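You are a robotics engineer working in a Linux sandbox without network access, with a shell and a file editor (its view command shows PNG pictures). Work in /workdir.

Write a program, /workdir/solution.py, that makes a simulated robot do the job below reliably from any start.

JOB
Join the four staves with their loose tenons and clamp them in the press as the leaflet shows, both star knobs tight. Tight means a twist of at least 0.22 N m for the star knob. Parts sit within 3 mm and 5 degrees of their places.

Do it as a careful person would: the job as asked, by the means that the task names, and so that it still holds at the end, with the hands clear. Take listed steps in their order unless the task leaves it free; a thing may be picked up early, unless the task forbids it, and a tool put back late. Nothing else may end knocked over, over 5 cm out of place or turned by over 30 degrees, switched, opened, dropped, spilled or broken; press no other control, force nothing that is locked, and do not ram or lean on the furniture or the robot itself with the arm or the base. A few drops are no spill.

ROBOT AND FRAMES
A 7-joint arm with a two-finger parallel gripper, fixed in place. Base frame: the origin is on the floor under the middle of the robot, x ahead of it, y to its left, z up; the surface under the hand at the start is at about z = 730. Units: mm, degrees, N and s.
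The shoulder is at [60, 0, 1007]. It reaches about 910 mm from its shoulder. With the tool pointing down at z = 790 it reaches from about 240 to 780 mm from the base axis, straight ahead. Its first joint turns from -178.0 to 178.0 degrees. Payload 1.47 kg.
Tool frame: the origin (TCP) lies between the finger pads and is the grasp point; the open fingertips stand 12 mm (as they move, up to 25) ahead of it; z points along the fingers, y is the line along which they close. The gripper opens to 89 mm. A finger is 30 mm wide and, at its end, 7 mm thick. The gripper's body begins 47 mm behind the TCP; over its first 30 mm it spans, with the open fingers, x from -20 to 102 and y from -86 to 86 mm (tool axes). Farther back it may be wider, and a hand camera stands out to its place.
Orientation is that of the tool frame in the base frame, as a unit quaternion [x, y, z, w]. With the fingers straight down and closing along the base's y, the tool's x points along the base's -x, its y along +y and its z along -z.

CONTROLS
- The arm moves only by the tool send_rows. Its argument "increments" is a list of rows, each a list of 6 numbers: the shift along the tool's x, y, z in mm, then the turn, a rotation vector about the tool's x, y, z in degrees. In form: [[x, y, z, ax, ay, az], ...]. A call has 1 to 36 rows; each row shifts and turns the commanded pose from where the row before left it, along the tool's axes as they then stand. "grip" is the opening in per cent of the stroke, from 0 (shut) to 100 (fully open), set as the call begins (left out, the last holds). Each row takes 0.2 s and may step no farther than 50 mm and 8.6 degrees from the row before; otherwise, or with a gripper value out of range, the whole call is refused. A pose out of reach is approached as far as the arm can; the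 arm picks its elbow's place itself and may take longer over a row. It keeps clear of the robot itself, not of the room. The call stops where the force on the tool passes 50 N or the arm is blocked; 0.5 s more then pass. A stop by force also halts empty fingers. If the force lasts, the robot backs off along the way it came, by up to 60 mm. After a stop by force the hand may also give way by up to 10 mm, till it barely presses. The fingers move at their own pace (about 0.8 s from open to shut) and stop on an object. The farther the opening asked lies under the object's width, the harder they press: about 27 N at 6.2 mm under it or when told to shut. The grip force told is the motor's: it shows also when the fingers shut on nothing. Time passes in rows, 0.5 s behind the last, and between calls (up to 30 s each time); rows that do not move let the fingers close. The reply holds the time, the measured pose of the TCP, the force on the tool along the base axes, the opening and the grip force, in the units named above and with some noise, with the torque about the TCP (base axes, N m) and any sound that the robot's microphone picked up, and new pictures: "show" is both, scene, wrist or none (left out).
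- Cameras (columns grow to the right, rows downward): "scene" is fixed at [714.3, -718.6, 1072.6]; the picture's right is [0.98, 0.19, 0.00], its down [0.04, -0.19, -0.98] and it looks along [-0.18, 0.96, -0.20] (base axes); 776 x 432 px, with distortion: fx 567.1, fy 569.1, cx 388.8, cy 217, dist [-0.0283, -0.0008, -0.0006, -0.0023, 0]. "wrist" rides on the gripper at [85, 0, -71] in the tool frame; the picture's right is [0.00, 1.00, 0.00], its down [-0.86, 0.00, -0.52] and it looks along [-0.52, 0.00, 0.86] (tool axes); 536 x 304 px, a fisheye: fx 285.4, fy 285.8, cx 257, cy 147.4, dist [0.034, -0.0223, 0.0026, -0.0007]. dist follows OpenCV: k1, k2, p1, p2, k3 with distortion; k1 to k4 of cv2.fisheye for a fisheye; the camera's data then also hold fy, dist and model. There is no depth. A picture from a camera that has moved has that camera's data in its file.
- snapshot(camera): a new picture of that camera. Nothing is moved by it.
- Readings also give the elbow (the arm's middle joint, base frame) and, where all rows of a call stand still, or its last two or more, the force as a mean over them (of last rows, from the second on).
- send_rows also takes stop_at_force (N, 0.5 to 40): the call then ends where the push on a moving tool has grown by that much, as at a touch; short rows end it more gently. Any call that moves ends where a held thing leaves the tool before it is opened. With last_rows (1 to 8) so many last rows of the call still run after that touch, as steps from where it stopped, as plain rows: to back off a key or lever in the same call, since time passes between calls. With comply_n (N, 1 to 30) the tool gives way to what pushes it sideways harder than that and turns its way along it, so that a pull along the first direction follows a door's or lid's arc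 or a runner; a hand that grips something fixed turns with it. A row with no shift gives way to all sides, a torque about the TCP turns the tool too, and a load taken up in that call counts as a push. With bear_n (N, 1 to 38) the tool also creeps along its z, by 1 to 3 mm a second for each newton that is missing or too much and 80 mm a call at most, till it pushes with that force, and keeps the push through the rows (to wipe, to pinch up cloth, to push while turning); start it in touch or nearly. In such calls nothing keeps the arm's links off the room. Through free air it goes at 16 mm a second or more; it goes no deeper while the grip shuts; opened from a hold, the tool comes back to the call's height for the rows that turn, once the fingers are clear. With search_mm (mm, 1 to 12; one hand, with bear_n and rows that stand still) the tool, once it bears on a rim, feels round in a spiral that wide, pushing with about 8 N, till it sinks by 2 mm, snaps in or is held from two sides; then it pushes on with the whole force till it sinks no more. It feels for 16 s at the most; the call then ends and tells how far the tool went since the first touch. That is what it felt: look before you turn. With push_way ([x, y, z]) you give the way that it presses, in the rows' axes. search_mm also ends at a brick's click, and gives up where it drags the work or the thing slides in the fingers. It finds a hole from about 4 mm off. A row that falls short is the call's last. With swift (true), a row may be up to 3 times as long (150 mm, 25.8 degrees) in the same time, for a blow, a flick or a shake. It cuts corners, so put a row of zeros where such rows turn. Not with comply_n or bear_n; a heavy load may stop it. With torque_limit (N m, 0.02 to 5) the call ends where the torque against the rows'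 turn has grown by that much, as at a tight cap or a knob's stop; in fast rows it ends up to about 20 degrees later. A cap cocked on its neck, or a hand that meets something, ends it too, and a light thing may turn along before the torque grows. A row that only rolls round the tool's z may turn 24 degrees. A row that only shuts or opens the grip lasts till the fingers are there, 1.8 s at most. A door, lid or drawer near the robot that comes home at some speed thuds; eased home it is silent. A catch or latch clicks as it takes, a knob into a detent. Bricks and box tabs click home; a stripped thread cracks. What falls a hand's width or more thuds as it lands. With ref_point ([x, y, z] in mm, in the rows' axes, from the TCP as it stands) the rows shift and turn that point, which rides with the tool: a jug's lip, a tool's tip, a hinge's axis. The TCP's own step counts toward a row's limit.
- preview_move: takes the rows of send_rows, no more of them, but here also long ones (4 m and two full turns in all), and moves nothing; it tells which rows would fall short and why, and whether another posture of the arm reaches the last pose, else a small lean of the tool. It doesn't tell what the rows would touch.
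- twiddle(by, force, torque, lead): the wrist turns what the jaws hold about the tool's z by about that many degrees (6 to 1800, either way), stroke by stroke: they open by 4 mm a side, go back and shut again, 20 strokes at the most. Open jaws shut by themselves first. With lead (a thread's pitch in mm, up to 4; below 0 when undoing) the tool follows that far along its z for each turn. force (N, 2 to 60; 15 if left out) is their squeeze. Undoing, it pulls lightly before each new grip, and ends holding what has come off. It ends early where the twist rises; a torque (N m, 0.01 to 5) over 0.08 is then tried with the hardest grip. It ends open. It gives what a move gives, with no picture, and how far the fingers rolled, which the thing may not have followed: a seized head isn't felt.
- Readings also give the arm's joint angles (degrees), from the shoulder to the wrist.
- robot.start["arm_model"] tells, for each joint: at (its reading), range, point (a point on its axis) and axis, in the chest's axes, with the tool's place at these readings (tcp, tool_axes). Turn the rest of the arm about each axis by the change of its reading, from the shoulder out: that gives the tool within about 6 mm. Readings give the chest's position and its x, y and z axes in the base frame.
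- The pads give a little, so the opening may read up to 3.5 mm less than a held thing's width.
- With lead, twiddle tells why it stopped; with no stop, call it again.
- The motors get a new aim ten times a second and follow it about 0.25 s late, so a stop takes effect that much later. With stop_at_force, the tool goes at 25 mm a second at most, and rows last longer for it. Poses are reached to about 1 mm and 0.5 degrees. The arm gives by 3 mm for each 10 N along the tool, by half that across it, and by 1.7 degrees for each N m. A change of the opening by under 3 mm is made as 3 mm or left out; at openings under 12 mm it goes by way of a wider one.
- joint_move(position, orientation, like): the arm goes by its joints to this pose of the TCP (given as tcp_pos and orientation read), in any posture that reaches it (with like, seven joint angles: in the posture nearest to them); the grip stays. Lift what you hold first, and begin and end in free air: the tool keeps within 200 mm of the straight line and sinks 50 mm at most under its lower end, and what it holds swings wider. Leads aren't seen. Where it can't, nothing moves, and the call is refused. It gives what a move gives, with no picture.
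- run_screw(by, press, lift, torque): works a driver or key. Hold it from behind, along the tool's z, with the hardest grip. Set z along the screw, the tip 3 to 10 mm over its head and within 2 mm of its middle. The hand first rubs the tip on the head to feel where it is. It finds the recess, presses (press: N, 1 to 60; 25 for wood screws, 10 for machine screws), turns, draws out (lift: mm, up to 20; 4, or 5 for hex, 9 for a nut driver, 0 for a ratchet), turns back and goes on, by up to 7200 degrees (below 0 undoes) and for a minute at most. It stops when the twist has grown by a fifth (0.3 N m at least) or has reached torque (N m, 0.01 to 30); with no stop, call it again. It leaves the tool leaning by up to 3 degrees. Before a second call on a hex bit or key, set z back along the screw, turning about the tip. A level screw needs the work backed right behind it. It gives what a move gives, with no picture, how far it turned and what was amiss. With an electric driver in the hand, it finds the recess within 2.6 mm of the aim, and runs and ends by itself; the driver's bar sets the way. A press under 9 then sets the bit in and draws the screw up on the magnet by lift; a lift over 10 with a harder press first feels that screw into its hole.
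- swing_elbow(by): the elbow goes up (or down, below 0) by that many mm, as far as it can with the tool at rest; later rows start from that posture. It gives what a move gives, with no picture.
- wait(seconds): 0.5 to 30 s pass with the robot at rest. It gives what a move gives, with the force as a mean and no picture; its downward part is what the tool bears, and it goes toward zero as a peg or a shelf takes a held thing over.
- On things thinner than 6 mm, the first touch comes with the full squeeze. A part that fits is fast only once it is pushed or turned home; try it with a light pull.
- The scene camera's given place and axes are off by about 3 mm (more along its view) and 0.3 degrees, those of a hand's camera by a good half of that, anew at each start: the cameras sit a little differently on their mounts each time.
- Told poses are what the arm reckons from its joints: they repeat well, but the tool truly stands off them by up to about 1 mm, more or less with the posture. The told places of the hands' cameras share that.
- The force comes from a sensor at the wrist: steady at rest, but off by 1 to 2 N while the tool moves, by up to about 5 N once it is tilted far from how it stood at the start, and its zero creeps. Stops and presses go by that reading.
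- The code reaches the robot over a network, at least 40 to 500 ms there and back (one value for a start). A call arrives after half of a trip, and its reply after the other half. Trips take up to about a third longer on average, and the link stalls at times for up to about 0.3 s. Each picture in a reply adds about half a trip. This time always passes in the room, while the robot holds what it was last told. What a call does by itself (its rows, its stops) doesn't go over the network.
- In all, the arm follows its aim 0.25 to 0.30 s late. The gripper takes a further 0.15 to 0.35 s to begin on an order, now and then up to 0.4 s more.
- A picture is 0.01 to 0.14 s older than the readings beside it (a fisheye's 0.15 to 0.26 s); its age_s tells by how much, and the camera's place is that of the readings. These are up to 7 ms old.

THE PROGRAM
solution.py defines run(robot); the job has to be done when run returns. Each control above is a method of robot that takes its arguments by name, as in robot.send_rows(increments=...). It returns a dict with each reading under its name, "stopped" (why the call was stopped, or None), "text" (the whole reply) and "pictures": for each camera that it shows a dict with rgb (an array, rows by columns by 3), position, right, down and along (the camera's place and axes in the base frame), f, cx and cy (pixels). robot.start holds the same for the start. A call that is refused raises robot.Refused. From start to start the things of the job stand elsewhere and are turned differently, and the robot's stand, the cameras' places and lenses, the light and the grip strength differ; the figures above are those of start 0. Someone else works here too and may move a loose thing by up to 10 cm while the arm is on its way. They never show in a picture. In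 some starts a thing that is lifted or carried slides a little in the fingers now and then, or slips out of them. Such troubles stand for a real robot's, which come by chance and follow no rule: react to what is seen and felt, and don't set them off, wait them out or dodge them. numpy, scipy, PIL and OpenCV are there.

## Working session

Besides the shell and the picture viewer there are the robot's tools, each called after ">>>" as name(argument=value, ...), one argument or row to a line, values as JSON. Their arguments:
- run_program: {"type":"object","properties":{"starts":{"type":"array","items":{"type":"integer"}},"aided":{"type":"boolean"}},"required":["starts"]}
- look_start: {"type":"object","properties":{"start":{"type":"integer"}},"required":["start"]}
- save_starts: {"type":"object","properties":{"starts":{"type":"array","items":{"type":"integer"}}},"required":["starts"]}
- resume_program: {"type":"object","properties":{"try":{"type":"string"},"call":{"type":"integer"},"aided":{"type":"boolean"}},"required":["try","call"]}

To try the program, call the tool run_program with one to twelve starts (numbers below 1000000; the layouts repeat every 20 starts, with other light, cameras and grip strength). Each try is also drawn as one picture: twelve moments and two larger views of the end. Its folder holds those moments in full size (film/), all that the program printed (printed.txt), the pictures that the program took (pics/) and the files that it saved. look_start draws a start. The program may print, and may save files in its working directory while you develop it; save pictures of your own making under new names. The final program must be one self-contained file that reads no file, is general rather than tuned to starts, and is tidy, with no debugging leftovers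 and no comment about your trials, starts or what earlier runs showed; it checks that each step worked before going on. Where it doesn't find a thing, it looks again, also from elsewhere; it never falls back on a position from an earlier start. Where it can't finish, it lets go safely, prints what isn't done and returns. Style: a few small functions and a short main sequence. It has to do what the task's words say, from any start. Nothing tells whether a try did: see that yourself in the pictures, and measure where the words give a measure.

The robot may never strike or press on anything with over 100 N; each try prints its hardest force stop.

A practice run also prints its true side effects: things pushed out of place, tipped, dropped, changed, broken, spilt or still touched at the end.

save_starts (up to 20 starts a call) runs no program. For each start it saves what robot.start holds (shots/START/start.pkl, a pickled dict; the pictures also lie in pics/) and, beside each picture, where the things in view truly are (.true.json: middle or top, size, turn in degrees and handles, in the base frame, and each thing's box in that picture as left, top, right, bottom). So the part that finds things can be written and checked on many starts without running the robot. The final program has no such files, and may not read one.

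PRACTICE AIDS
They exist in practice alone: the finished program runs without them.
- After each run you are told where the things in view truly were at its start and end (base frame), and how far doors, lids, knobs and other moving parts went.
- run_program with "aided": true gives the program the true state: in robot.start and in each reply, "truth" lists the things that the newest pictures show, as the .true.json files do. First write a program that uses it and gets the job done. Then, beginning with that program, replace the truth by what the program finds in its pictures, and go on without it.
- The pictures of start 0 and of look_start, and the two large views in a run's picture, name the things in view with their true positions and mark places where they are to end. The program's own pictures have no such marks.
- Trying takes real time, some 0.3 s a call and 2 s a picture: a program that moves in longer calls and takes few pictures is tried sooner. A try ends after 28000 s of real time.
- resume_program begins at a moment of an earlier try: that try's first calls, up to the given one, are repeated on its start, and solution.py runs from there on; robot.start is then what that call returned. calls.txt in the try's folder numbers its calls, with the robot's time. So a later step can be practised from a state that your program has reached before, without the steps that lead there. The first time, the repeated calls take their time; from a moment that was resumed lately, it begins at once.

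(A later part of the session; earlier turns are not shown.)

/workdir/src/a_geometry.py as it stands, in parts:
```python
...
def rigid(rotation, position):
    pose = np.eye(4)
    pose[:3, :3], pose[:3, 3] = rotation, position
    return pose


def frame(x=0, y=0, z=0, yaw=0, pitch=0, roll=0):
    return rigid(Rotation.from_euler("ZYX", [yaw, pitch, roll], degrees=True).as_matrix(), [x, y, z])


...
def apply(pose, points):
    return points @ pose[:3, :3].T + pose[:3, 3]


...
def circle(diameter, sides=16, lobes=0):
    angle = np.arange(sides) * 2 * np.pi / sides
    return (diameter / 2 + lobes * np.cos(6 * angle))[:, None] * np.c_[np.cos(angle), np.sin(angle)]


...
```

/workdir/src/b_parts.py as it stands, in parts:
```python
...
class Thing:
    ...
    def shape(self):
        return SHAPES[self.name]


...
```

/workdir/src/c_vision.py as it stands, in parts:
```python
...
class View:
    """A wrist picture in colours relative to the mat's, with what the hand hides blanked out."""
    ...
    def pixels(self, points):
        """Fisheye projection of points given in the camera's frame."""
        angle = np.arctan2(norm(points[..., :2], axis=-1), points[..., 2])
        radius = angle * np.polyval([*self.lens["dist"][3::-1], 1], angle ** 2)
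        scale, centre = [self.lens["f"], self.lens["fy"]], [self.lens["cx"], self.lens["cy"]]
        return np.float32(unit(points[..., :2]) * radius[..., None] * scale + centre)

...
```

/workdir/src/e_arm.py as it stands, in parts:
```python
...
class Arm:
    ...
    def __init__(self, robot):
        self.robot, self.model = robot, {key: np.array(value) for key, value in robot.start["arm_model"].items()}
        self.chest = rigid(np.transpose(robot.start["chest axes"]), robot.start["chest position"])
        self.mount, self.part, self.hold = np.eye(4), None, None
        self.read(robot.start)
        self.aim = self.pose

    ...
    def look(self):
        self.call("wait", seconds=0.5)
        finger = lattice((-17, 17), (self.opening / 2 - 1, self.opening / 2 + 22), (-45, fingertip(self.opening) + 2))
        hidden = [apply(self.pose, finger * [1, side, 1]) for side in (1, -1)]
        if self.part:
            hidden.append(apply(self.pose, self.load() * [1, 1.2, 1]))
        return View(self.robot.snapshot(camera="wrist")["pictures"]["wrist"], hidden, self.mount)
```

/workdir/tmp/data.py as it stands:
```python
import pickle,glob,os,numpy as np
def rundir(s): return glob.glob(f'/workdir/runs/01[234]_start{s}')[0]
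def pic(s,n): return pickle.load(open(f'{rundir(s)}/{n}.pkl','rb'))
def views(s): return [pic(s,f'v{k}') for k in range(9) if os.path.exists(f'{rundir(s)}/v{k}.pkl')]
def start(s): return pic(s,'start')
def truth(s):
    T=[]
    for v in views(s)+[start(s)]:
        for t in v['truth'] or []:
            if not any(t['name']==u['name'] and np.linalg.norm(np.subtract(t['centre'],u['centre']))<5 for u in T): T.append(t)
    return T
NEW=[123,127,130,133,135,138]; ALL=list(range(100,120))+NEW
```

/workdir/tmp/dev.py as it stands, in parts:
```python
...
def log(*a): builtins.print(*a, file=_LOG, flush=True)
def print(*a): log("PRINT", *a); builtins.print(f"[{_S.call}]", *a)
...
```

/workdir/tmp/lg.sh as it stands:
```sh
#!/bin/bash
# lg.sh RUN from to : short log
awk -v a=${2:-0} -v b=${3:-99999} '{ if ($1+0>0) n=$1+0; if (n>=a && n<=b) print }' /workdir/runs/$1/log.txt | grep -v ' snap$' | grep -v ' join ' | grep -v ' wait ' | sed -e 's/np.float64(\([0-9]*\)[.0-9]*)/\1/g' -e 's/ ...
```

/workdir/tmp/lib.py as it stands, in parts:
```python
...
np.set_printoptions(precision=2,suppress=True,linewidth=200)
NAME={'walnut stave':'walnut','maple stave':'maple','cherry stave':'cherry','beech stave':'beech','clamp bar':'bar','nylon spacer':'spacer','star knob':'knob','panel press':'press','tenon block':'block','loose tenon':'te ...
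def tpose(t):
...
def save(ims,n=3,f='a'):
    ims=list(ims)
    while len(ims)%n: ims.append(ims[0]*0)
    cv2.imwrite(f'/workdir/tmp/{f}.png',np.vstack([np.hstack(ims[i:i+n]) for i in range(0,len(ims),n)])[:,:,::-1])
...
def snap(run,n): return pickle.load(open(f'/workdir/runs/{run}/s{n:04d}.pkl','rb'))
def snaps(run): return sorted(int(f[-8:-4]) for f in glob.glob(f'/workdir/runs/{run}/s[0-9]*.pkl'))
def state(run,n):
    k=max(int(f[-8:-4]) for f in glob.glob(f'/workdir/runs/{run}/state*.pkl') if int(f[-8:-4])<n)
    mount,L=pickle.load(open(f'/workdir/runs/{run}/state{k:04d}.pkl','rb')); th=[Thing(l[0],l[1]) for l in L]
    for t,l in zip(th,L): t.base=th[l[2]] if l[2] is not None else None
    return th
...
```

View /workdir/tmp/a.png

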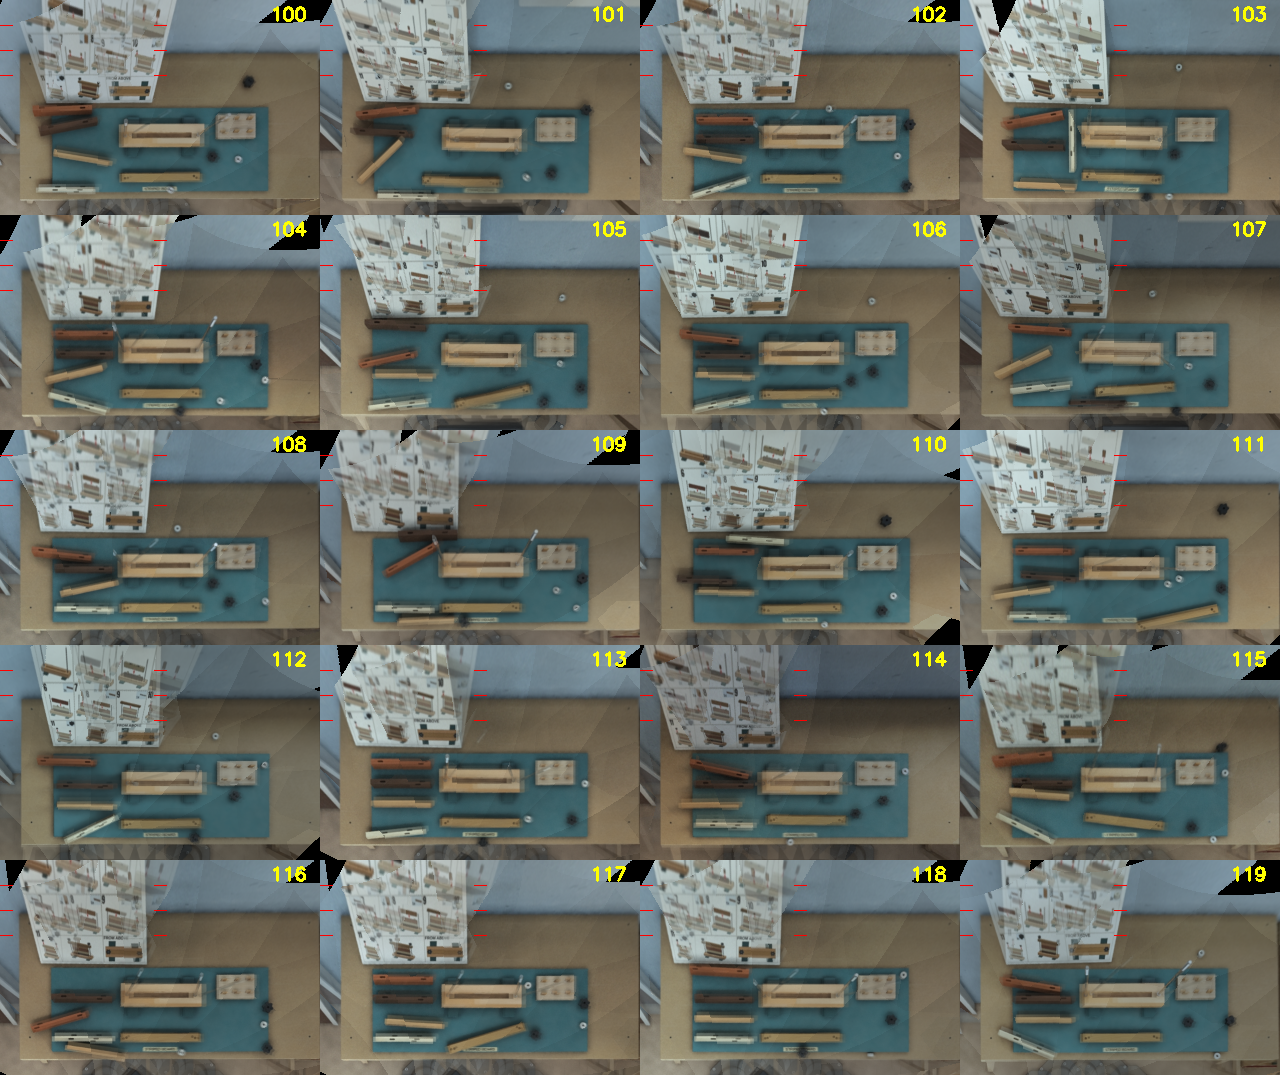

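```bash
cd /workdir/tmp; cat > w2.py <<'E'
from lib import *
ims=[]
for s in range(100,120):
    T=truth(s); pr=[t for t in T if t['name']=='panel press'][0]
    M=frame(*pr['centre'][:2],0,pr['yaw'])
    if M[:2,1]@M[:2,3]<0: M=M@frame(yaw=180)
    M=M@frame(0,-50)
    c=start(s)['pictures']['scene']
    cam=rigid(np.transpose([c[k] for k in('right','down','along')]),c['position'])
    pts=apply(M,np.stack(np.broadcast_arrays(np.arange(-640,960,5)[None],385,np.arange(1300,700,-5)[:,None]),-1).astype(float))
    q=apply(inv(cam),pts); px=cv2.projectPoints(q.reshape(-1,3),np.zeros(3),np.zeros(3),np.array([[c['f'],0,c['cx']],[0,c['fy'],c['cy']],[0,0,1]]),np.array(c['dist']))[0].reshape(*q.shape[:2],2)
    px[q[...,2]<50]=-100
    im=cv2.remap(c['rgb'],np.float32(px),None,cv2.INTER_LINEAR)
    for z in(900,1000,1100): cv2.line(im,(0,(1300-z)//5),(12,(1300-z)//5),(255,0,0)); cv2.line(im,(122,(1300-z)//5),(134,(1300-z)//5),(255,0,0));cv2.line(im,(308,(1300-z)//5),(320,(1300-z)//5),(255,0,0))
    cv2.putText(im,str(s),(270,20),0,.6,(255,255,0),2)
    ims.append(im); print(s,apply(inv(M),np.array(c['position'])).round(),end='; ')
save(ims,4)
E
python w2.py
```

```text
100 [-886. -643. 1154.]; 101 [-741. -700. 1287.]; 102 [ 887. -419. 1203.]; 103 [-980. -138. 1131.]; 104 [-877. -463. 1075.]; 105 [-777. -586. 1298.]; 106 [ 685. -561. 1309.]; 107 [-865. -401. 1154.]; 108 [1049. -666. 1357.]; 109 [-800. -594. 1314.]; 110 [ 979. -770. 1277.]; 111 [-908. -599. 1165.]; 112 [ 631. -752. 1114.]; 113 [-755. -655. 1279.]; 114 [ 772. -493. 1309.]; 115 [-1130.  -867.  1148.]; 116 [-904. -375. 1266.]; 117 [1195. -584. 1227.]; 118 [-870. -478. 1207.]; 119 [-895. -417. 1087.]; 
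```

View /workdir/tmp/a.png

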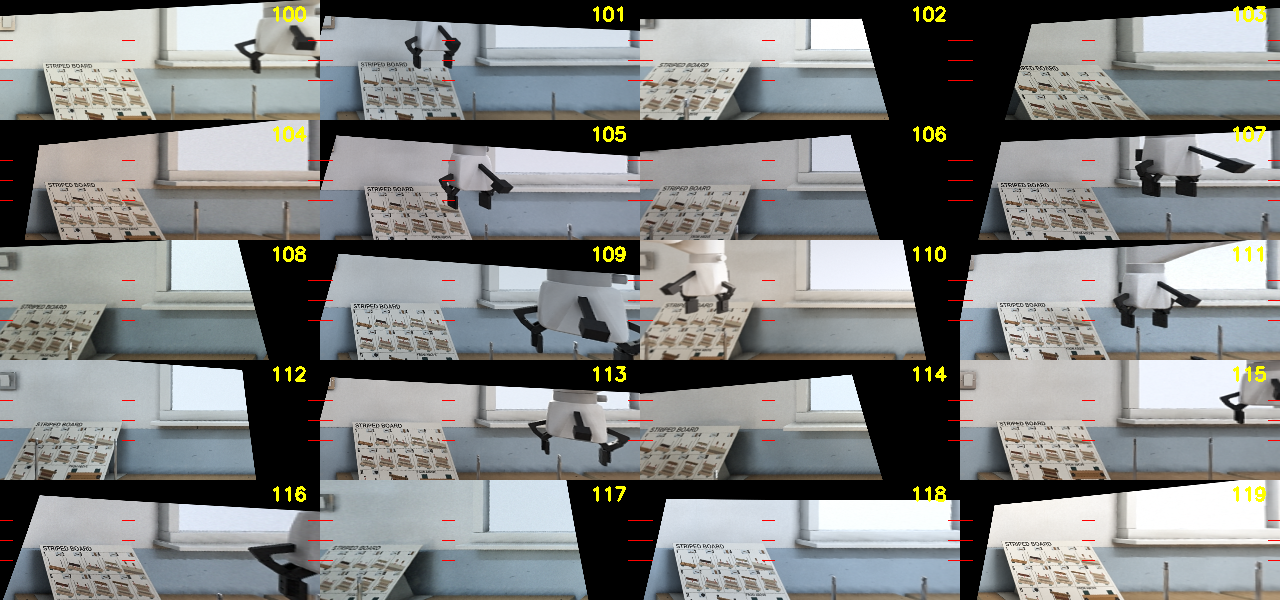

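```bash
cd /workdir/tmp; cat > w3.py <<'E'
from lib import *
import sys
v0,z0,z1,u0,vw=map(float,sys.argv[1:6])
ims=[]
for run,ns in(('016_start207',(372,375)),('016_start203',(395,398)),('016_start205',None)):
    if ns is None: ns=[n for n in snaps(run) if 540<n<556][-2:]
    for n in ns:
        c=snap(run,n); M=state(run,n)[0].pose.copy(); M[2,3]=0
        v=View(c,[],c['mount']); k=1.2
        im=cv2.resize(c['rgb'],None,fx=k,fy=k,interpolation=cv2.INTER_CUBIC)
        def line(a,b,col):
            q=(v.pixels(apply(inv(v.camera)@M,np.linspace(a,b,60)))+.5)*k-.5
            for x,y in q: cv2.circle(im,(int(x*16),int(y*16)),10,col,-1,cv2.LINE_AA,4)
        line((u0,v0,z1),(900,v0,z1),(255,0,0)); line((u0,v0,z0),(900,v0,z0),(0,255,0)); line((u0,v0,z1),(u0,vw,z1),(255,0,0)); line((-300,vw,730),(900,vw,730),(255,255,0)); line((-300,vw,z1),(900,vw,z1),(255,0,255))
        ims.append(im)
save(ims,2)
E
python w3.py 340 970 1000 103 385
```

```text
(no output)
```

View /workdir/tmp/a.png

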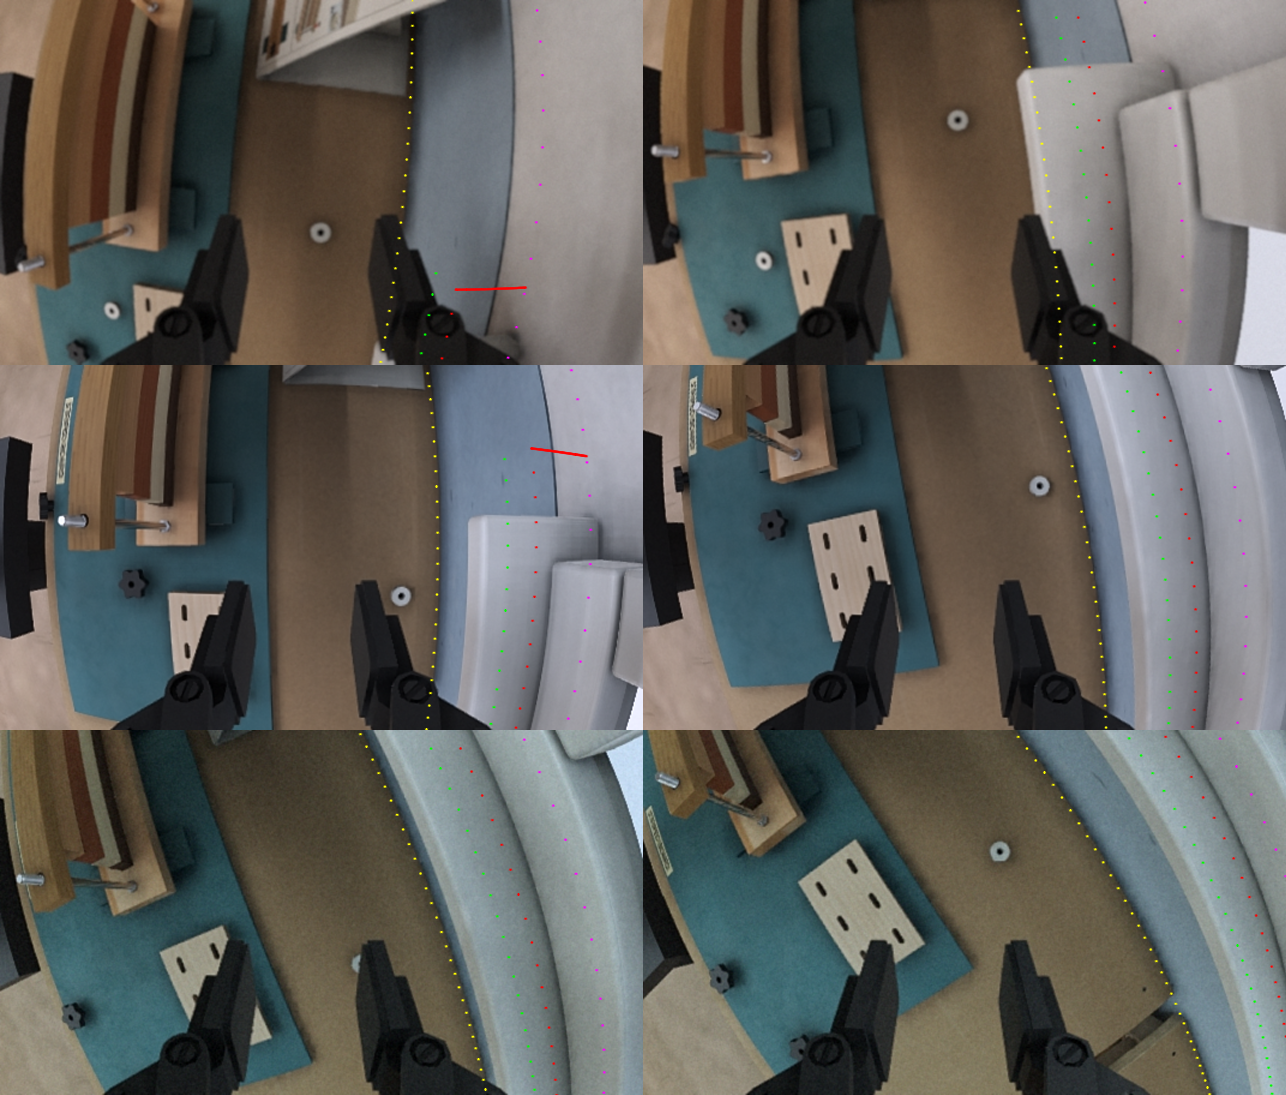

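```bash
cd /workdir/tmp; cat > w4.py <<'E'
from lib import *
from scipy.optimize import least_squares
def cam(run,n):
    c=snap(run,n); M=state(run,n)[0].pose.copy(); M[2,3]=0; v=View(c,[],c['mount']); return v,inv(v.camera)@M
def tri(obs):
    cs=[(cam(r,n),np.array(p)/1.2) for r,n,p in obs]
    r=least_squares(lambda X:np.concatenate([v.pixels(apply(T,X[None]))[0].astype(float)-p for (v,T),p in cs]),[100,330,1000.],diff_step=1e-3)
    print(r.x,r.fun)
tri([('016_start207',375,(381,71)),('016_start207',372,(376,343)),('016_start203',395,(476,152))])
tri([('016_start207',375,(525,63)),('016_start207',372,(512,332)),('016_start203',395,(596,154))])
tri([('016_start207',375,(481,107)),('016_start203',395,(556,201))])
tri([('016_start207',375,(544,91)),('016_start203',395,(607,200))])
E
python w4.py;  python w3.py 318 975 1002 135 388
```

```text
[140.53 307.33 988.25] [-2.78  0.97  3.66  0.9  -0.63 -0.7 ]
[140.01 399.33 986.94] [-1.44  0.24  5.35  2.53 -4.49 -0.8 ]
[ 166.82  351.93 1005.52] [-0.82  1.16  1.17 -1.09]
[ 165.    375.62 1026.06] [-2.16  2.56  3.15 -2.3 ]
```

View /workdir/tmp/a.png

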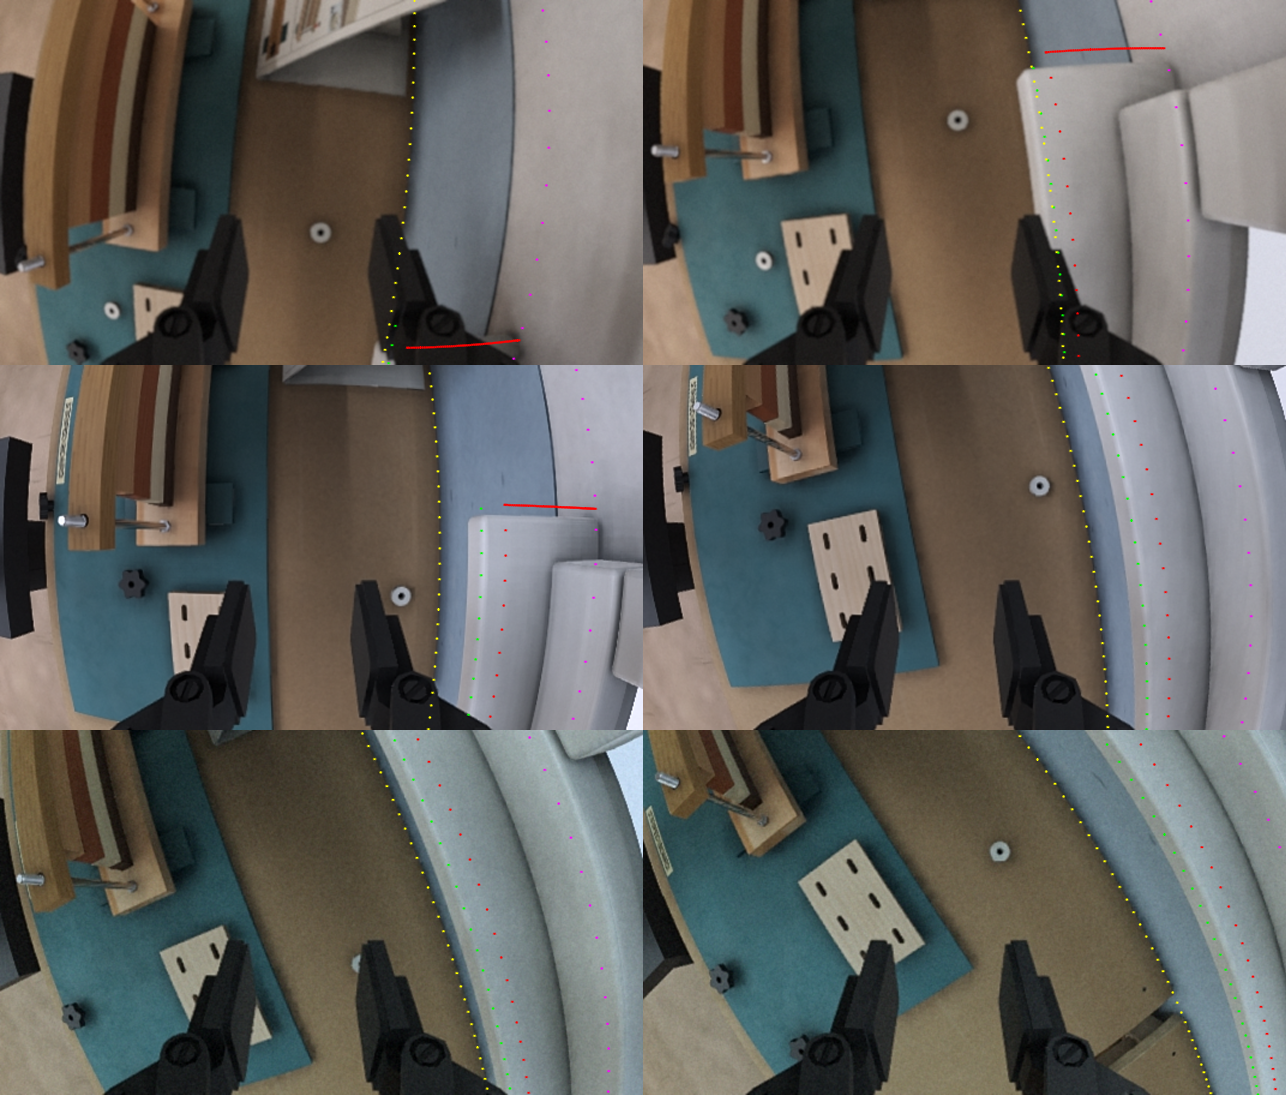

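```bash
cd /workdir
for s in 205 210 219; do echo "=== $s"; grep -nE '====|PRINT' runs/016_start$s/log.txt | sed -e 's/assemble (Step(part=//' | cut -c1-90 | sed -n 8,18p; done
```

```text
=== 205
301:==== 'cherry', x=0, z=100),) @call 225
336:==== 'tenon', x=-80, z=115),) @call 251
375:==== 'tenon', x=80, z=115),) @call 280
414:==== 'beech', x=0, z=138),) @call 309
450:PRINT the beech did not go in
494:PRINT the beech did not go in
540:PRINT the beech did not go in
586:PRINT the beech did not go in
631:==== 'bar', x=0, z=160),) @call 480
648:PRINT the fingers were held up over the bar
686:==== 'spacer', x=-138, z=170),) @call 520
=== 210
306:==== 'cherry', x=0, z=100),) @call 229
341:==== 'tenon', x=-80, z=115),) @call 255
380:==== 'tenon', x=80, z=115),) @call 284
419:==== 'beech', x=0, z=138),) @call 313
457:PRINT the beech did not go in
504:PRINT the beech did not go in
534:PRINT the beech slipped out of the fingers
599:PRINT the beech slipped out of the fingers
717:PRINT the fingers did not close on the beech properly
815:PRINT the beech is nowhere to be seen
922:PRINT the hand cannot get at the beech
=== 219
291:==== 'cherry', x=0, z=100),) @call 215
327:==== 'tenon', x=-80, z=115),) @call 242
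366:==== 'tenon', x=80, z=115),) @call 271
406:==== 'beech', x=0, z=138),) @call 301
442:PRINT the beech did not go in
489:PRINT the beech did not go in
542:PRINT the beech does not sit in its place
626:PRINT the press is nowhere to be seen
710:PRINT the press is nowhere to be seen
794:PRINT the press is nowhere to be seen
878:PRINT the press is nowhere to be seen
```

```bash
cd /workdir; tmp/lg.sh 016_start205 251 345 | cut -c1-215 | grep -v '^> locate' | sed -e 's/ J7 [-0-9.]*//' -e 's/ M\[[^]]*\]//'
```

```text
 251 send6 t458 [458.0 38.7 1050.2] e[-0.1 -0.3 0.2] F[-0.3 -0.2 -0.1] op32.4 
refit: press met 0.28 [456.2 40.9 782.1] y-90.3 t0.0 moved [-1.4 -0.2 0. -0.2] T[455.0 40.0 854.0] y-90.0 t0 d[0.9 -1.2 92.9]
refit: cherry met 0.79 [457.3 40. 882.1] y-90.1 t0.0 moved [-0.6 0.9 0. -0. ] T[456.0 39.0 864.0] y-90.0 t0 d[1. -1.3 -0.1]
==== assemble (Step(part=tenon x=-80 z=115),) @call 251
refit: block met 0.77 [491.6 -254.7 757.2] y-90.3 t0.0 moved [0.8 -0.1 0. -0.1] T[491.0 -255.0 749.0] y-90.0 t0 d[0.3 -0.6 0.3]
easiest_grasp: cost 0.0 face [0. 0. 1.] lean 0 at [-0. 0. 12.5] open 28 (0.1s)
 259 send6 {grip: 31} t470 [466.8 -304.9 877.5] e[-0.6 -0.3 -0.2] F[-0.1 -0.4 -0.4] op28.5 
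refit: block met 0.58 [491.9 -254. 757.2] y-90.2 t0.0 moved [-0.7 0.2 0. 0.1] T[491.0 -255.0 749.0] y-90.0 t0 d[1.1 -0.9 0.3]
 262 send2 t474 [467.2 -303.8 827.5] e[-0.5 0.1 -0.2] F[-0.4 0.0 -0.3] op28.5 
 263 send9 {stop_at_force: 8} t476 [468.1 -304.2 787.8] e[0.4 -0.3 0.1] F[-0.2 -0.3 -0.4] op28.5 
 264 send1 {grip: 0.0} t478 [468.1 -304.2 787.9] e[0.4 -0.3 0.2] F[-0.4 -0.1 -0.4] op6.0 
 265 send4 t479 [468.3 -304.4 808.3] e[0.2 -0.2 0.4] F[-0.4 0.1 -0.3] op6.0 
 266 send9 t482 [468.2 -303.9 1068.0] e[-0.1 0.5 0.3] F[-0.5 0.1 0.4] op6.0 
 269 snap tenon T[326.0 109.0 1040.0] y-90.0 t1 d[1. -0.7 -0.1]
refit: press met 0.71 [456.8 40.4 782.1] y-89.9 t0.0 moved [-0.9 0.5 0. 0.2] T[455.0 40.0 854.0] y-90.0 t0 d[0.4 -1.8 92.9]
 271 send4 t488 [456.4 119.0 970.5] e[-0. -0.2 0.7] F[-0.1 -0.1 -0.3] op6.0 
 273 snap tenon T[456.0 118.0 943.0] y-90.0 t1 d[1.2 -0.5 0.2]
refit: press met 0.67 [456.9 40.1 782.1] y-89.8 t0.0 moved [-0.6 0.5 0. 0.2] T[455.0 40.0 854.0] y-90.0 t0 d[0.1 -1.9 92.9]
 274 send2 t491 [456.2 119.9 955.2] e[-0.4 0.1 0.4] F[0.0 -0.1 -0.4] op6.0 
> seat tenon tool goal [456.6 119.8 909.8] @call 274
 275 send14 {stop_at_force: 8} t495 [458.2 120.3 909.7] e[1.6 0.5 3.9] F[-1.3 -0.8 7.0] op6.0 
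 276 send1 {grip: 22.471910112359552} t496 [458.1 120.3 909.7] e[1.5 0.5 3.9] F[-0.4 0.0 -0.1] op20.1 
 277 send4 t498 [458.0 120.2 999.5] e[0. -0.1 -0.2] F[0.0 0.2 -0.1] op20.1 
 280 send6 t501 [458.0 120.5 1059.0] e[0. 0.2 -0.5] F[-0.4 -0.1 -0.4] op20.1 
refit: press met 0.65 [457. 40.1 782.1] y-90.0 t0.0 moved [0. 0.2 0. -0.2] T[455.0 40.0 854.0] y-90.0 t0 d[0.1 -2. 92.9]
refit: tenon met 0.58 [457.4 121.7 897.1] y-90.1 t0.0 moved [-1.6 0.3 -0. -0.1] T[456.0 119.0 882.0] y-90.0 t0 d[2.7 -1.4 -0.1]
==== assemble (Step(part=tenon x=80 z=115),) @call 280
refit: block met 0.84 [492.8 -254.5 757.2] y-89.9 t0.0 moved [0.5 1. 0. 0.3] T[492.0 -255.0 749.0] y-90.0 t0 d[0.5 -0.8 0.3]
easiest_grasp: cost 0.0 face [0. 0. 1.] lean 0 at [-0. 0. 12.5] open 28 (0.1s)
 288 send6 {grip: 31} t514 [516.5 -304.3 877.5] e[-0.4 0.1 -0.2] F[-0.2 0.1 -0.2] op27.9 
refit: block met 0.72 [493. -254. 757.2] y-89.8 t0.0 moved [-0.5 0.1 0. 0.1] T[492.0 -255.0 749.0] y-90.0 t0 d[1. -1. 0.3]
 291 send2 t516 [516.8 -303.7 827.2] e[-0.3 0.2 -0.5] F[-0.3 -0.1 -0.7] op27.9 
 292 send9 {stop_at_force: 8} t519 [517.1 -304.4 788.4] e[-0. -0.5 0.7] F[0.0 -0.1 0.1] op27.9 
 293 send1 {grip: 0.0} t520 [517.1 -304.3 788.4] e[-0. -0.4 0.7] F[-0.2 0.2 -0.1] op6.0 
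 294 send4 t522 [516.9 -304.2 809.1] e[-0.2 0.1 0.7] F[-0.2 0.1 -0.4] op6.0 
 295 send9 t525 [516.8 -304.4 1068.8] e[-0.1 -0.2 0.6] F[-0.1 0.2 -0.5] op6.0 
 298 snap tenon T[327.0 109.0 1041.0] y-90.0 t0 d[1.7 0. 0.5]
refit: press met 0.65 [456.9 40.3 782.1] y-89.8 t0.0 moved [-0.2 -0.2 0. 0.2] T[455.0 40.0 854.0] y-90.0 t0 d[0.3 -1.9 92.9]
 300 send4 t531 [456.7 -40.2 970.6] e[-0.3 0.1 0.3] F[-0.2 -0.1 -0.1] op6.0 
 302 snap tenon T[457.0 -41.0 943.0] y-90.0 t0 d[1.1 0.1 0.4]
refit: press met 0.72 [457.5 40.2 782.1] y-90.5 t0.0 moved [-0.2 0.5 -0. -0.5] T[455.0 40.0 854.0] y-90.0 t0 d[0.2 -2.5 92.9]
 303 send2 t534 [456.5 -40.4 955.6] e[-0.3 -0.3 0.3] F[-0.1 -0.1 0.2] op6.0 
> seat tenon tool goal [456.8 -40.1 910.3] @call 303
 304 send14 {stop_at_force: 8} t538 [458.4 -40.6 910.1] e[1.6 -0.5 3.8] F[-0.9 0.2 6.5] op6.0 
 305 send1 {grip: 22.471910112359552} t539 [458.4 -40.6 910.1] e[1.6 -0.5 3.8] F[-0.3 -0.2 -0.4] op20.1 
 306 send4 t541 [457.9 -41.3 1000.1] e[-0.3 -0.7 0. ] F[-0.6 0.1 -0.1] op20.1 
 309 send6 t544 [457.7 -41.1 1059.9] e[-0.3 0.2 0.1] F[-0.5 -0.4 -0.5] op20.1 
refit: press met 0.55 [457.9 40.4 782.1] y-90.0 t0.0 moved [-0.2 0.4 -0. 0.5] T[455.0 40.0 854.0] y-90.0 t0 d[0.4 -2.9 92.9]
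refit: tenon met 0.58 [458. -39.1 897.1] y-91.1 t0.0 moved [-0.5 0.1 -0. -1.1] T[456.0 -41.0 882.0] y-90.0 t0 d[2. -1.9 -0.1]
==== assemble (Step(part=beech x=0 z=138),) @call 309
refit: beech met 0.75 [365.8 345.4 778.1] y-90.1 t0.0 moved [0.1 -0.3 0. -0. ] T[365.0 345.0 759.0] y-90.0 t0 d[0.4 -0.8 -0.1]
darkness_of_holes: 0.00
easiest_grasp: cost 0.0 face [0. 0. 1.] lean 0 at [-0. 0. 2.9] open 40 (0.2s)
 317 send6 {grip: 44} t557 [365.4 345.4 871.4] e[-0.4 -0. 0.4] F[-0.3 0.0 -0.3] op39.9 
refit: beech met 0.85 [366.2 345.6 778.1] y-90.0 t0.0 moved [-0.1 0.3 0. 0.1] T[365.0 345.0 759.0] y-90.0 t0 d[0.6 -1.2 -0.1]
 320 send3 t560 [366.2 346.4 821.1] e[0. 0.8 0.1] F[-0.1 0.1 -0.7] op39.9 
 321 send9 {stop_at_force: 8} t562 [366.5 345.4 780.9] e[0.3 -0.2 -0.1] F[-0.2 -0.1 -0.5] op39.9 
 322 send1 {grip: 0.0} t564 [366.5 345.5 781.1] e[0.3 -0.1 0.1] F[-0.3 0.2 0.0] op18.0 
 323 send4 t566 [366.7 345.3 801.4] e[0.2 -0.2 0.3] F[0.0 -0.6 -0.9] op18.0 
 324 send9 t568 [366.9 345.5 1066.7] e[0.2 0.2 0.7] F[-0.1 0.2 -1.4] op18.0 
 327 snap beech T[328.0 110.0 1044.0] y-90.0 t0 d[0.6 -0.2 0.3]
refit: press met 0.63 [457.1 40.4 782.1] y-89.7 t0.0 moved [0.1 -0.7 0. 0.3] T[455.0 40.0 854.0] y-90.0 t0 d[0.3 -2.1 92.9]
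 329 send4 t576 [458.1 40.5 983.7] e[0.2 0.2 0.6] F[-0.2 -0.2 -1.5] op18.0 
> seat beech tool goal [457.9 40.3 923.1] @call 329
 330 send17 {stop_at_force: 8} t580 [459.1 40.4 937.7] e[1.2 0.1 18.6] F[-0.4 0.0 0.8] op18.0 STOP15 the force on the tool change
 331 send3 {bear_n: 12 search_mm: 4} t586 [461.0 38.2 931.7] e[1.9 -2.2 -6. ] F[-0.3 -0.9 1.0] op18.0 STOP3 it sank and bears again or 
 332 send3 {bear_n: 12 search_mm: 4} t603 [461.0 38.2 931.3] e[0. 0. -0.4] F[-0.8 0.5 6.8] op18.0 
 333 send3 t604 [460.1 38.1 931.4] e[-0.9 -0.1 -3.3] F[-0.8 -0.4 2.3] op18.0 
 334 send5 {stop_at_force: 8} t606 [461.8 38.0 931.6] e[0.8 -0.2 2.9] F[-0.7 -0.2 1.3] op18.0 STOP5 the force on the tool change
 335 send3 {bear_n: 12 search_mm: 6} t624 [456.1 40.2 931.2] e[-5.7 2.2 -0.4] F[-0.2 -2.2 7.7] op18.0 
 336 send3 t625 [455.0 41.0 931.2] e[-6.8 3. -3.4] F[-0.5 -0.7 2.9] op18.0 
 337 send4 {stop_at_force: 8} t627 [456.1 40.5 931.4] e[-5.7 2.5 2.8] F[-0.2 -0.9 0.9] op18.0 STOP4 the force on the tool change
PRINT the beech did not go in
 338 send6 t628 [455.9 41.4 1070.8] e[-0.2 0.9 0.1] F[0.0 -0.3 -1.2] op18.0 
> set_aside @call 338
 340 send7 t634 [332.3 381.8 841.2] e[-0.3 0.3 0.1] F[-0.4 -0.4 -1.1] op18.0 
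 341 send18 {stop_at_force: 5} t639 [332.8 381.9 780.4] e[0.2 0.4 5.3] F[-1.0 -1.5 2.8] op18.0 STOP18 the force on the tool change
 342 send1 {grip: 35.95505617977528} t640 [332.7 382.0 780.4] e[-0.1 0.1 0. ] F[-0.6 -0.5 -0.3] op32.4 
 343 send4 t642 [332.3 382.2 870.2] e[-0.3 0.1 -0.2] F[-0.2 0.3 -0.6] op32.4 
 344 send6 t644 [331.2 382.9 1050.2] e[-1.1 0.7 -0. ] F[-0.3 -0.4 0.2] op32.4 
```

```bash
cd /workdir; cat > tmp/lg2.sh <<'E'
#!/bin/bash
# lg2.sh RUN from to : only the lines that matter for seating
/workdir/tmp/lg.sh $1 $2 $3 | grep -E 'refit|snap|seat|stop_at|bear_n|PRINT|====|find|torque' | grep -v 'send9 {stop' | sed -e 's/ J7 [-0-9.]*//' -e 's/STOP\([0-9]*\) the force on the tool change/STOP\1/' -e 's/refit: //' -e 's/\.0 / /g' -e 's/\.0\]/]/g' | cut -c1-200
E
chmod +x tmp/lg2.sh; tmp/lg2.sh 016_start205 345 480 | grep -v '^beech'; echo; tmp/lg2.sh 016_start210 305 345
```

```text
 356 send10 {stop_at_force: 8} t661 [334.3 382.6 781.9] e[0.2 -0.2 0.9] F[-0.2 -0.6 0] M[0.09 -0.04 0] op40.5 
 362 snap beech T[327 111 1045] y-90 t0 d[-0.5 -0.8 0.4]
press met 0.62 [456.7 43.3 782.1] y-89.7 t0 moved [-2.9 -1.2 0. 0.3] T[455 40 854] y-90 t0 d[3.3 -1.7 92.9]
> seat beech tool goal [457.9 40.1 923.8] @call 364
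 365 send18 {stop_at_force: 8} t676 [459.1 40.1 938.1] e[1.2 0. 18.3] F[-0.5 -0.8 1] M[0.08 -0.01 -0.01] op18 STOP15
 366 send3 {bear_n: 12 search_mm: 4} t683 [459.5 39.9 932.1] e[0.4 -0.2 -6. ] F[-0.6 -1.1 1] M[0.09 -0.02 -0.02] op18 STOP3 it sank and bears again or 
 367 send3 {bear_n: 12 search_mm: 4} t700 [460.2 38.5 931.5] e[0.7 -1.4 -0.6] F[-1.4 -2.1 6.8] M[0.08 0 0.09] op18 
 369 send5 {stop_at_force: 8} t703 [459.6 39 931.8] e[0.1 -0.9 2.7] F[-0.3 -0.5 1.2] M[0.1 0.04 -0.02] op18 STOP5
 370 send3 {bear_n: 12 search_mm: 6} t721 [460.1 43.3 931.8] e[0.5 4.3 0. ] F[-0.5 -9 6.9] M[-0.01 0.1 0] op18 
 372 send5 {stop_at_force: 8} t724 [460.4 42 931.8] e[0.8 3. 3. ] F[-0.9 -3.1 1.3] M[0.1 -0.04 0] op18 STOP5
PRINT the beech did not go in
 376 send18 {stop_at_force: 5} t734 [332.5 381.7 780.9] e[-0.3 0.4 5.1] F[0.3 -0.4 0.2] M[0.07 0.12 0.03] op18 STOP18
 391 send10 {stop_at_force: 8} t756 [333.6 382.7 780.6] e[0.2 -0.3 -0.4] F[-0.2 -0.5 0.2] M[0.05 -0.04 0.01] op40.5 
 397 snap beech T[328 112 1045] y-90 t0 d[-0.2 -0.4 0.3]
press met 0.61 [456.8 43.2 782.1] y-89.3 t0 moved [-2.8 -1.1 0. 0.7] T[455 40 854] y-90 t0 d[3.2 -1.8 92.9]
> seat beech tool goal [457.9 39.9 924.1] @call 399
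 400 send18 {stop_at_force: 8} t774 [458.6 39.3 932.5] e[0.7 -0.6 12.4] F[-0.3 -0.6 0.4] M[0.06 -0.05 0.01] op18 STOP17
 401 send3 {bear_n: 12 search_mm: 4} t791 [459.2 39.2 932] e[0.6 -0.1 -0.5] F[0.1 -3.4 7.8] M[0.02 0.01 0.12] op18 
 403 send4 {stop_at_force: 8} t794 [459.6 40.2 932.1] e[1. 0.9 2.6] F[-0.2 -0.6 0.7] M[0.07 0.03 0] op18 STOP4
 404 send3 {bear_n: 12 search_mm: 4} t812 [459.4 39.7 931.7] e[-0.2 -0.5 -0.4] F[-0.3 -0.9 6.8] M[-0.18 0.05 -0.1] op18 
 406 send5 {stop_at_force: 8} t815 [459.8 40.1 932] e[0.2 -0.1 2.9] F[-0.1 -0.3 1.1] M[0.08 0.04 -0.01] op18 STOP5
 407 send3 {bear_n: 12 search_mm: 6} t832 [456.9 44.6 932] e[-2.9 4.5 0. ] F[0.3 -4.6 7.8] M[-0.06 0.07 0.02] op18 
 409 send5 {stop_at_force: 8} t835 [457.1 47.2 932.1] e[-2.7 7.1 3.1] F[-0.6 -0.4 0.9] M[0.11 -0.05 0] op18 STOP5
PRINT the beech did not go in
 413 send18 {stop_at_force: 5} t846 [333.6 381 780.5] e[0.6 -0.2 4.4] F[-0.5 -0.9 1.2] M[0 -0.15 -0.06] op18 STOP18
 428 send10 {stop_at_force: 8} t867 [333.8 382.3 781.8] e[0. -0.4 0.8] F[-0.4 -0.1 0.3] M[0.01 -0.06 0.01] op40.5 
 434 snap beech T[328 112 1044] y-90 t1 d[-0.2 -0.1 -0.4]
press met 0.58 [456.5 43.9 782.1] y-89.6 t0 moved [-3.4 -1.3 0. 0.4] T[455 41 854] y-90 t0 d[2.8 -1.5 92.9]
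> seat beech tool goal [456.5 43.6 923.9] @call 436
 437 send17 {stop_at_force: 8} t885 [457.6 43.2 932.4] e[1.1 -0.4 12.5] F[-0.1 -1.3 1.6] M[0.04 0.05 0] op18 STOP16
 438 send3 {bear_n: 12 search_mm: 4} t903 [457.7 43.2 931.9] e[0.1 0. -0.5] F[0.6 0.4 6.3] M[-0.15 0.06 0.04] op18 
 440 send5 {stop_at_force: 8} t906 [457 41.9 932] e[-0.6 -1.3 2.6] F[-0.4 -0.4 1.3] M[0.11 0.01 -0.02] op18 STOP5
 441 send3 {bear_n: 12 search_mm: 4} t923 [457.4 41.8 931.6] e[0.4 -0.1 -0.4] F[-0.2 -0.2 6.6] M[0 0 -0.1] op18 
 443 send5 {stop_at_force: 8} t926 [458.2 41.6 931.9] e[1.2 -0.3 2.9] F[-0.2 -0.4 1.4] M[0.06 0 0] op18 STOP5
 444 send3 {bear_n: 12 search_mm: 6} t944 [456.6 35.8 931.3] e[-1.6 -5.8 -0.6] F[0.9 -1.9 6.6] M[0.05 -0.03 -0.04] op18 
 446 send5 {stop_at_force: 8} t947 [457.2 35.9 931.3] e[-1. -5.7 2.4] F[-0.6 -0.9 1.4] M[0.09 -0.01 -0.01] op18 STOP5
PRINT the beech did not go in
 450 send18 {stop_at_force: 5} t959 [332.7 381.5 780.5] e[-0. 0.1 4.6] F[-1.1 -0.8 1.1] M[-0.02 -0.24 -0.04] op18 STOP18
 465 send10 {stop_at_force: 8} t980 [334.2 382.2 781.5] e[0.3 -0.3 0.5] F[0.1 -0.3 0.3] M[0.03 0.01 0.01] op40.5 
 471 snap beech T[326 114 1045] y-90 t1 d[-0.9 -0.3 0.5]
press met 0.60 [456.9 43.8 782.1] y-89.5 t0 moved [0.1 0.4 0. 0. ] T[455 41 854] y-90 t0 d[2.8 -1.9 92.9]
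> seat beech tool goal [456.5 43.5 923.6] @call 473
 474 send17 {stop_at_force: 8} t996 [457.7 42.7 932.2] e[1.2 -0.8 12.6] F[-0.5 -1.5 1.8] M[0.16 -0.05 0.02] op18 STOP16
 475 send3 {bear_n: 12 search_mm: 4} t1008 [460.9 42.9 922.8] e[3.2 0.2 -9.4] F[-0.5 -0.7 0.9] M[0.05 0.01 0.03] op18 STOP3 it sank and bears again or 
press met 0.27 [458.2 42.1 782.1] y-90.9 t0 moved [1.8 1.6 0. -1.4] T[455 41 854] y-90 t0 d[1.2 -3.2 92.9]
==== assemble (Step(part=bar x=0 z=160),) @call 480

 306 snap tenon T[504 -240 943] y-90 t1 d[-0.1 0.2 0.7]
press met 0.80 [504.6 -160. 782. ] y-90 t0 moved [-0.2 0.1 -0. -0. ] T[505 -160 854] y-90 t0 d[-0. 0.4 93. ]
> seat tenon tool goal [504.5 -239.4 911. ] @call 307
 308 send14 {stop_at_force: 8} t550 [505.3 -239.5 910.5] e[0.8 -0.1 3.5] F[-0.9 0.3 5.6] M[0.06 0 0.01] op5.9 
press met 0.73 [504.9 -160.3 782. ] y-90.1 t0 moved [0.3 0.4 0. -0.1] T[505 -160 854] y-90 t0 d[-0.3 0.1 93. ]
tenon met 0.56 [504.6 -241.3 897. ] y-89.8 t0 moved [1. -0.1 -0. 0.4] T[505 -240 882] y-90 t0 d[-1.3 0.4 -0. ]
==== assemble (Step(part=beech x=0 z=138),) @call 313
beech met 0.82 [414.4 144.9 778. ] y-90.1 t0 moved [-0.4 0.3 0. -0. ] T[415 145 759] y-90 t0 d[-0.1 0.6 0. ]
beech met 0.86 [414.3 144.7 778. ] y-90.1 t0 moved [0.2 -0.1 0. -0.1] T[415 145 759] y-90 t0 d[-0.3 0.7 0. ]
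 331 snap beech T[375 -89 1037] y-90 t0 d[-1. 0. -7.1]
press met 0.69 [504.5 -160.2 782. ] y-90 t0 moved [-0.1 -0.5 0. 0.1] T[505 -160 854] y-90 t0 d[-0.2 0.5 93. ]
> seat beech tool goal [504.9 -160.3 922.5] @call 333
 334 send17 {stop_at_force: 8} t590 [505 -160.4 929.7] e[0.1 -0.1 11.2] F[0.1 -0.2 0.4] M[0.06 -0.08 0.01] op18.1 STOP16
 335 send3 {bear_n: 12 search_mm: 4} t607 [507.1 -162.4 928.4] e[2.1 -2. -1.3] F[-0.9 1.8 7.5] M[0.06 0.06 -0.19] op18.1 
 337 send5 {stop_at_force: 8} t610 [507.3 -162.9 928.6] e[2.3 -2.5 1.9] F[-0.5 -0.1 1.2] M[0.03 -0.03 0] op18.1 STOP5
 338 send3 {bear_n: 12 search_mm: 4} t627 [509.8 -162.4 928.6] e[2.5 0.5 0. ] F[-1.6 1.4 8.4] M[-0.05 0.04 0.18] op18.1 
 340 send5 {stop_at_force: 8} t630 [509.7 -162.9 928.3] e[2.4 0. 2.7] F[-1 -0.3 1.5] M[0.07 -0.07 0.02] op18.1 STOP5
 341 send3 {bear_n: 12 search_mm: 6} t647 [510.2 -168.3 929.4] e[0.5 -5.4 1.1] F[-0.9 11.1 9.7] M[0.37 0.03 0.03] op18.1 
 343 send5 {stop_at_force: 8} t650 [510.2 -168.3 928.7] e[0.5 -5.4 3.4] F[-1.7 10.9 12.2] M[0.16 0.14 -0.07] op18.1 
PRINT the beech did not go in
```

```bash
cd /workdir; grep -hE '^ +[0-9]+ snap [a-z]' runs/016_*/log.txt /dev/null | wc -l; python - <<'E'
import re,glob,numpy as np
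for f in sorted(glob.glob('/workdir/runs/016_*/log.txt')):
    for l in open(f):
        m=re.match(r' +(\d+) snap (\w+) T\[(.*)\] y(\S+) t(\S+) d\(local\)\[(.*)\]',l)
        if m:
            d=np.array(m[6].split(),float)
            if np.abs(d).max()>2.2 or float(m[5])>2: print(f[-11:-8],m[1],m[2],'tilt',m[5],d)
E
grep -c 'slipped' runs/016_*/log.txt | tr '\n' ' '
```

```text
263
200 150 walnut tilt 3 [-0.8  0.7 -4.8]
200 332 tenon tilt 0 [ 2.4 -0.   1.4]
200 413 tenon tilt 16 [ 1.  -0.3  2.1]
200 588 knob tilt 56 [-0.3  0.5  0.2]
201 215 tenon tilt 0 [-1.3 -0.3 -2.8]
201 219 tenon tilt 0 [-1.3 -0.3 -4.6]
201 470 knob tilt 0 [-1.2 -0.2  4.5]
201 474 knob tilt 1 [-1.   0.2  5.2]
203 71 walnut tilt 0 [-2.5  0.1  0.7]
203 126 tenon tilt 0 [-2.4  0.7  1.2]
203 186 tenon tilt 0 [-2.3  0.1  0.9]
203 212 tenon tilt 0 [-3.6  0.3  1. ]
203 216 tenon tilt 0 [-3.  -0.1  0.7]
203 241 cherry tilt 8 [-2.2 -0.4  0.1]
203 296 tenon tilt 0 [-2.4 -0.4  0.5]
203 356 bar tilt 0 [-3.2 -0.6  0.5]
203 381 spacer tilt 10 [-0.4  1.   0.5]
207 75 walnut tilt 8 [-0.2  0.4  0.3]
210 159 maple tilt 8 [ 0.2 -0.   0.4]
210 273 tenon tilt 8 [-0.3  0.2  1.1]
210 302 tenon tilt 8 [-0.2 -0.3  0.8]
210 331 beech tilt 0 [-1.   0.  -7.1]
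211 379 spacer tilt 10 [-1.4 -0.1  0.9]
213 234 cherry tilt 8 [ 0.8 -0.1  0.6]
214 207 maple tilt 24 [-3.8 -0.8  0.1]
214 429 spacer tilt 10 [ 0.3  0.3 -0. ]
214 514 knob tilt 0 [-1.4 -0.2  6. ]
214 518 knob tilt 0 [-1.7 -0.2  5.9]
215 302 cherry tilt 24 [-1.1 -0.2  0.8]
215 357 tenon tilt 8 [-1.8  0.1  0.7]
215 437 spacer tilt 10 [0.8 0.4 1.2]
215 465 spacer tilt 20 [ 0.   0.  -0.2]
219 119 tenon tilt 8 [ 0.4 -0.2  0.6]
219 204 tenon tilt 16 [ 0.2 -0.1  0.4]
219 260 tenon tilt 16 [0.  0.3 0.9]
219 289 tenon tilt 32 [-0.6  0.3  0.8]
219 394 beech tilt 0 [-2.3  0.2  0.7]
runs/016_start200/log.txt:0 runs/016_start201/log.txt:0 runs/016_start203/log.txt:0 runs/016_start205/log.txt:0 runs/016_start207/log.txt:0 runs/016_start210/log.txt:2 runs/016_start211/log.txt:1 runs/016_start213/log.txt:0 runs/016_start214/log.txt:1 runs/016_start215/log.txt:0 runs/016_start218/log.txt:0 runs/016_start219/log.txt:0 
```

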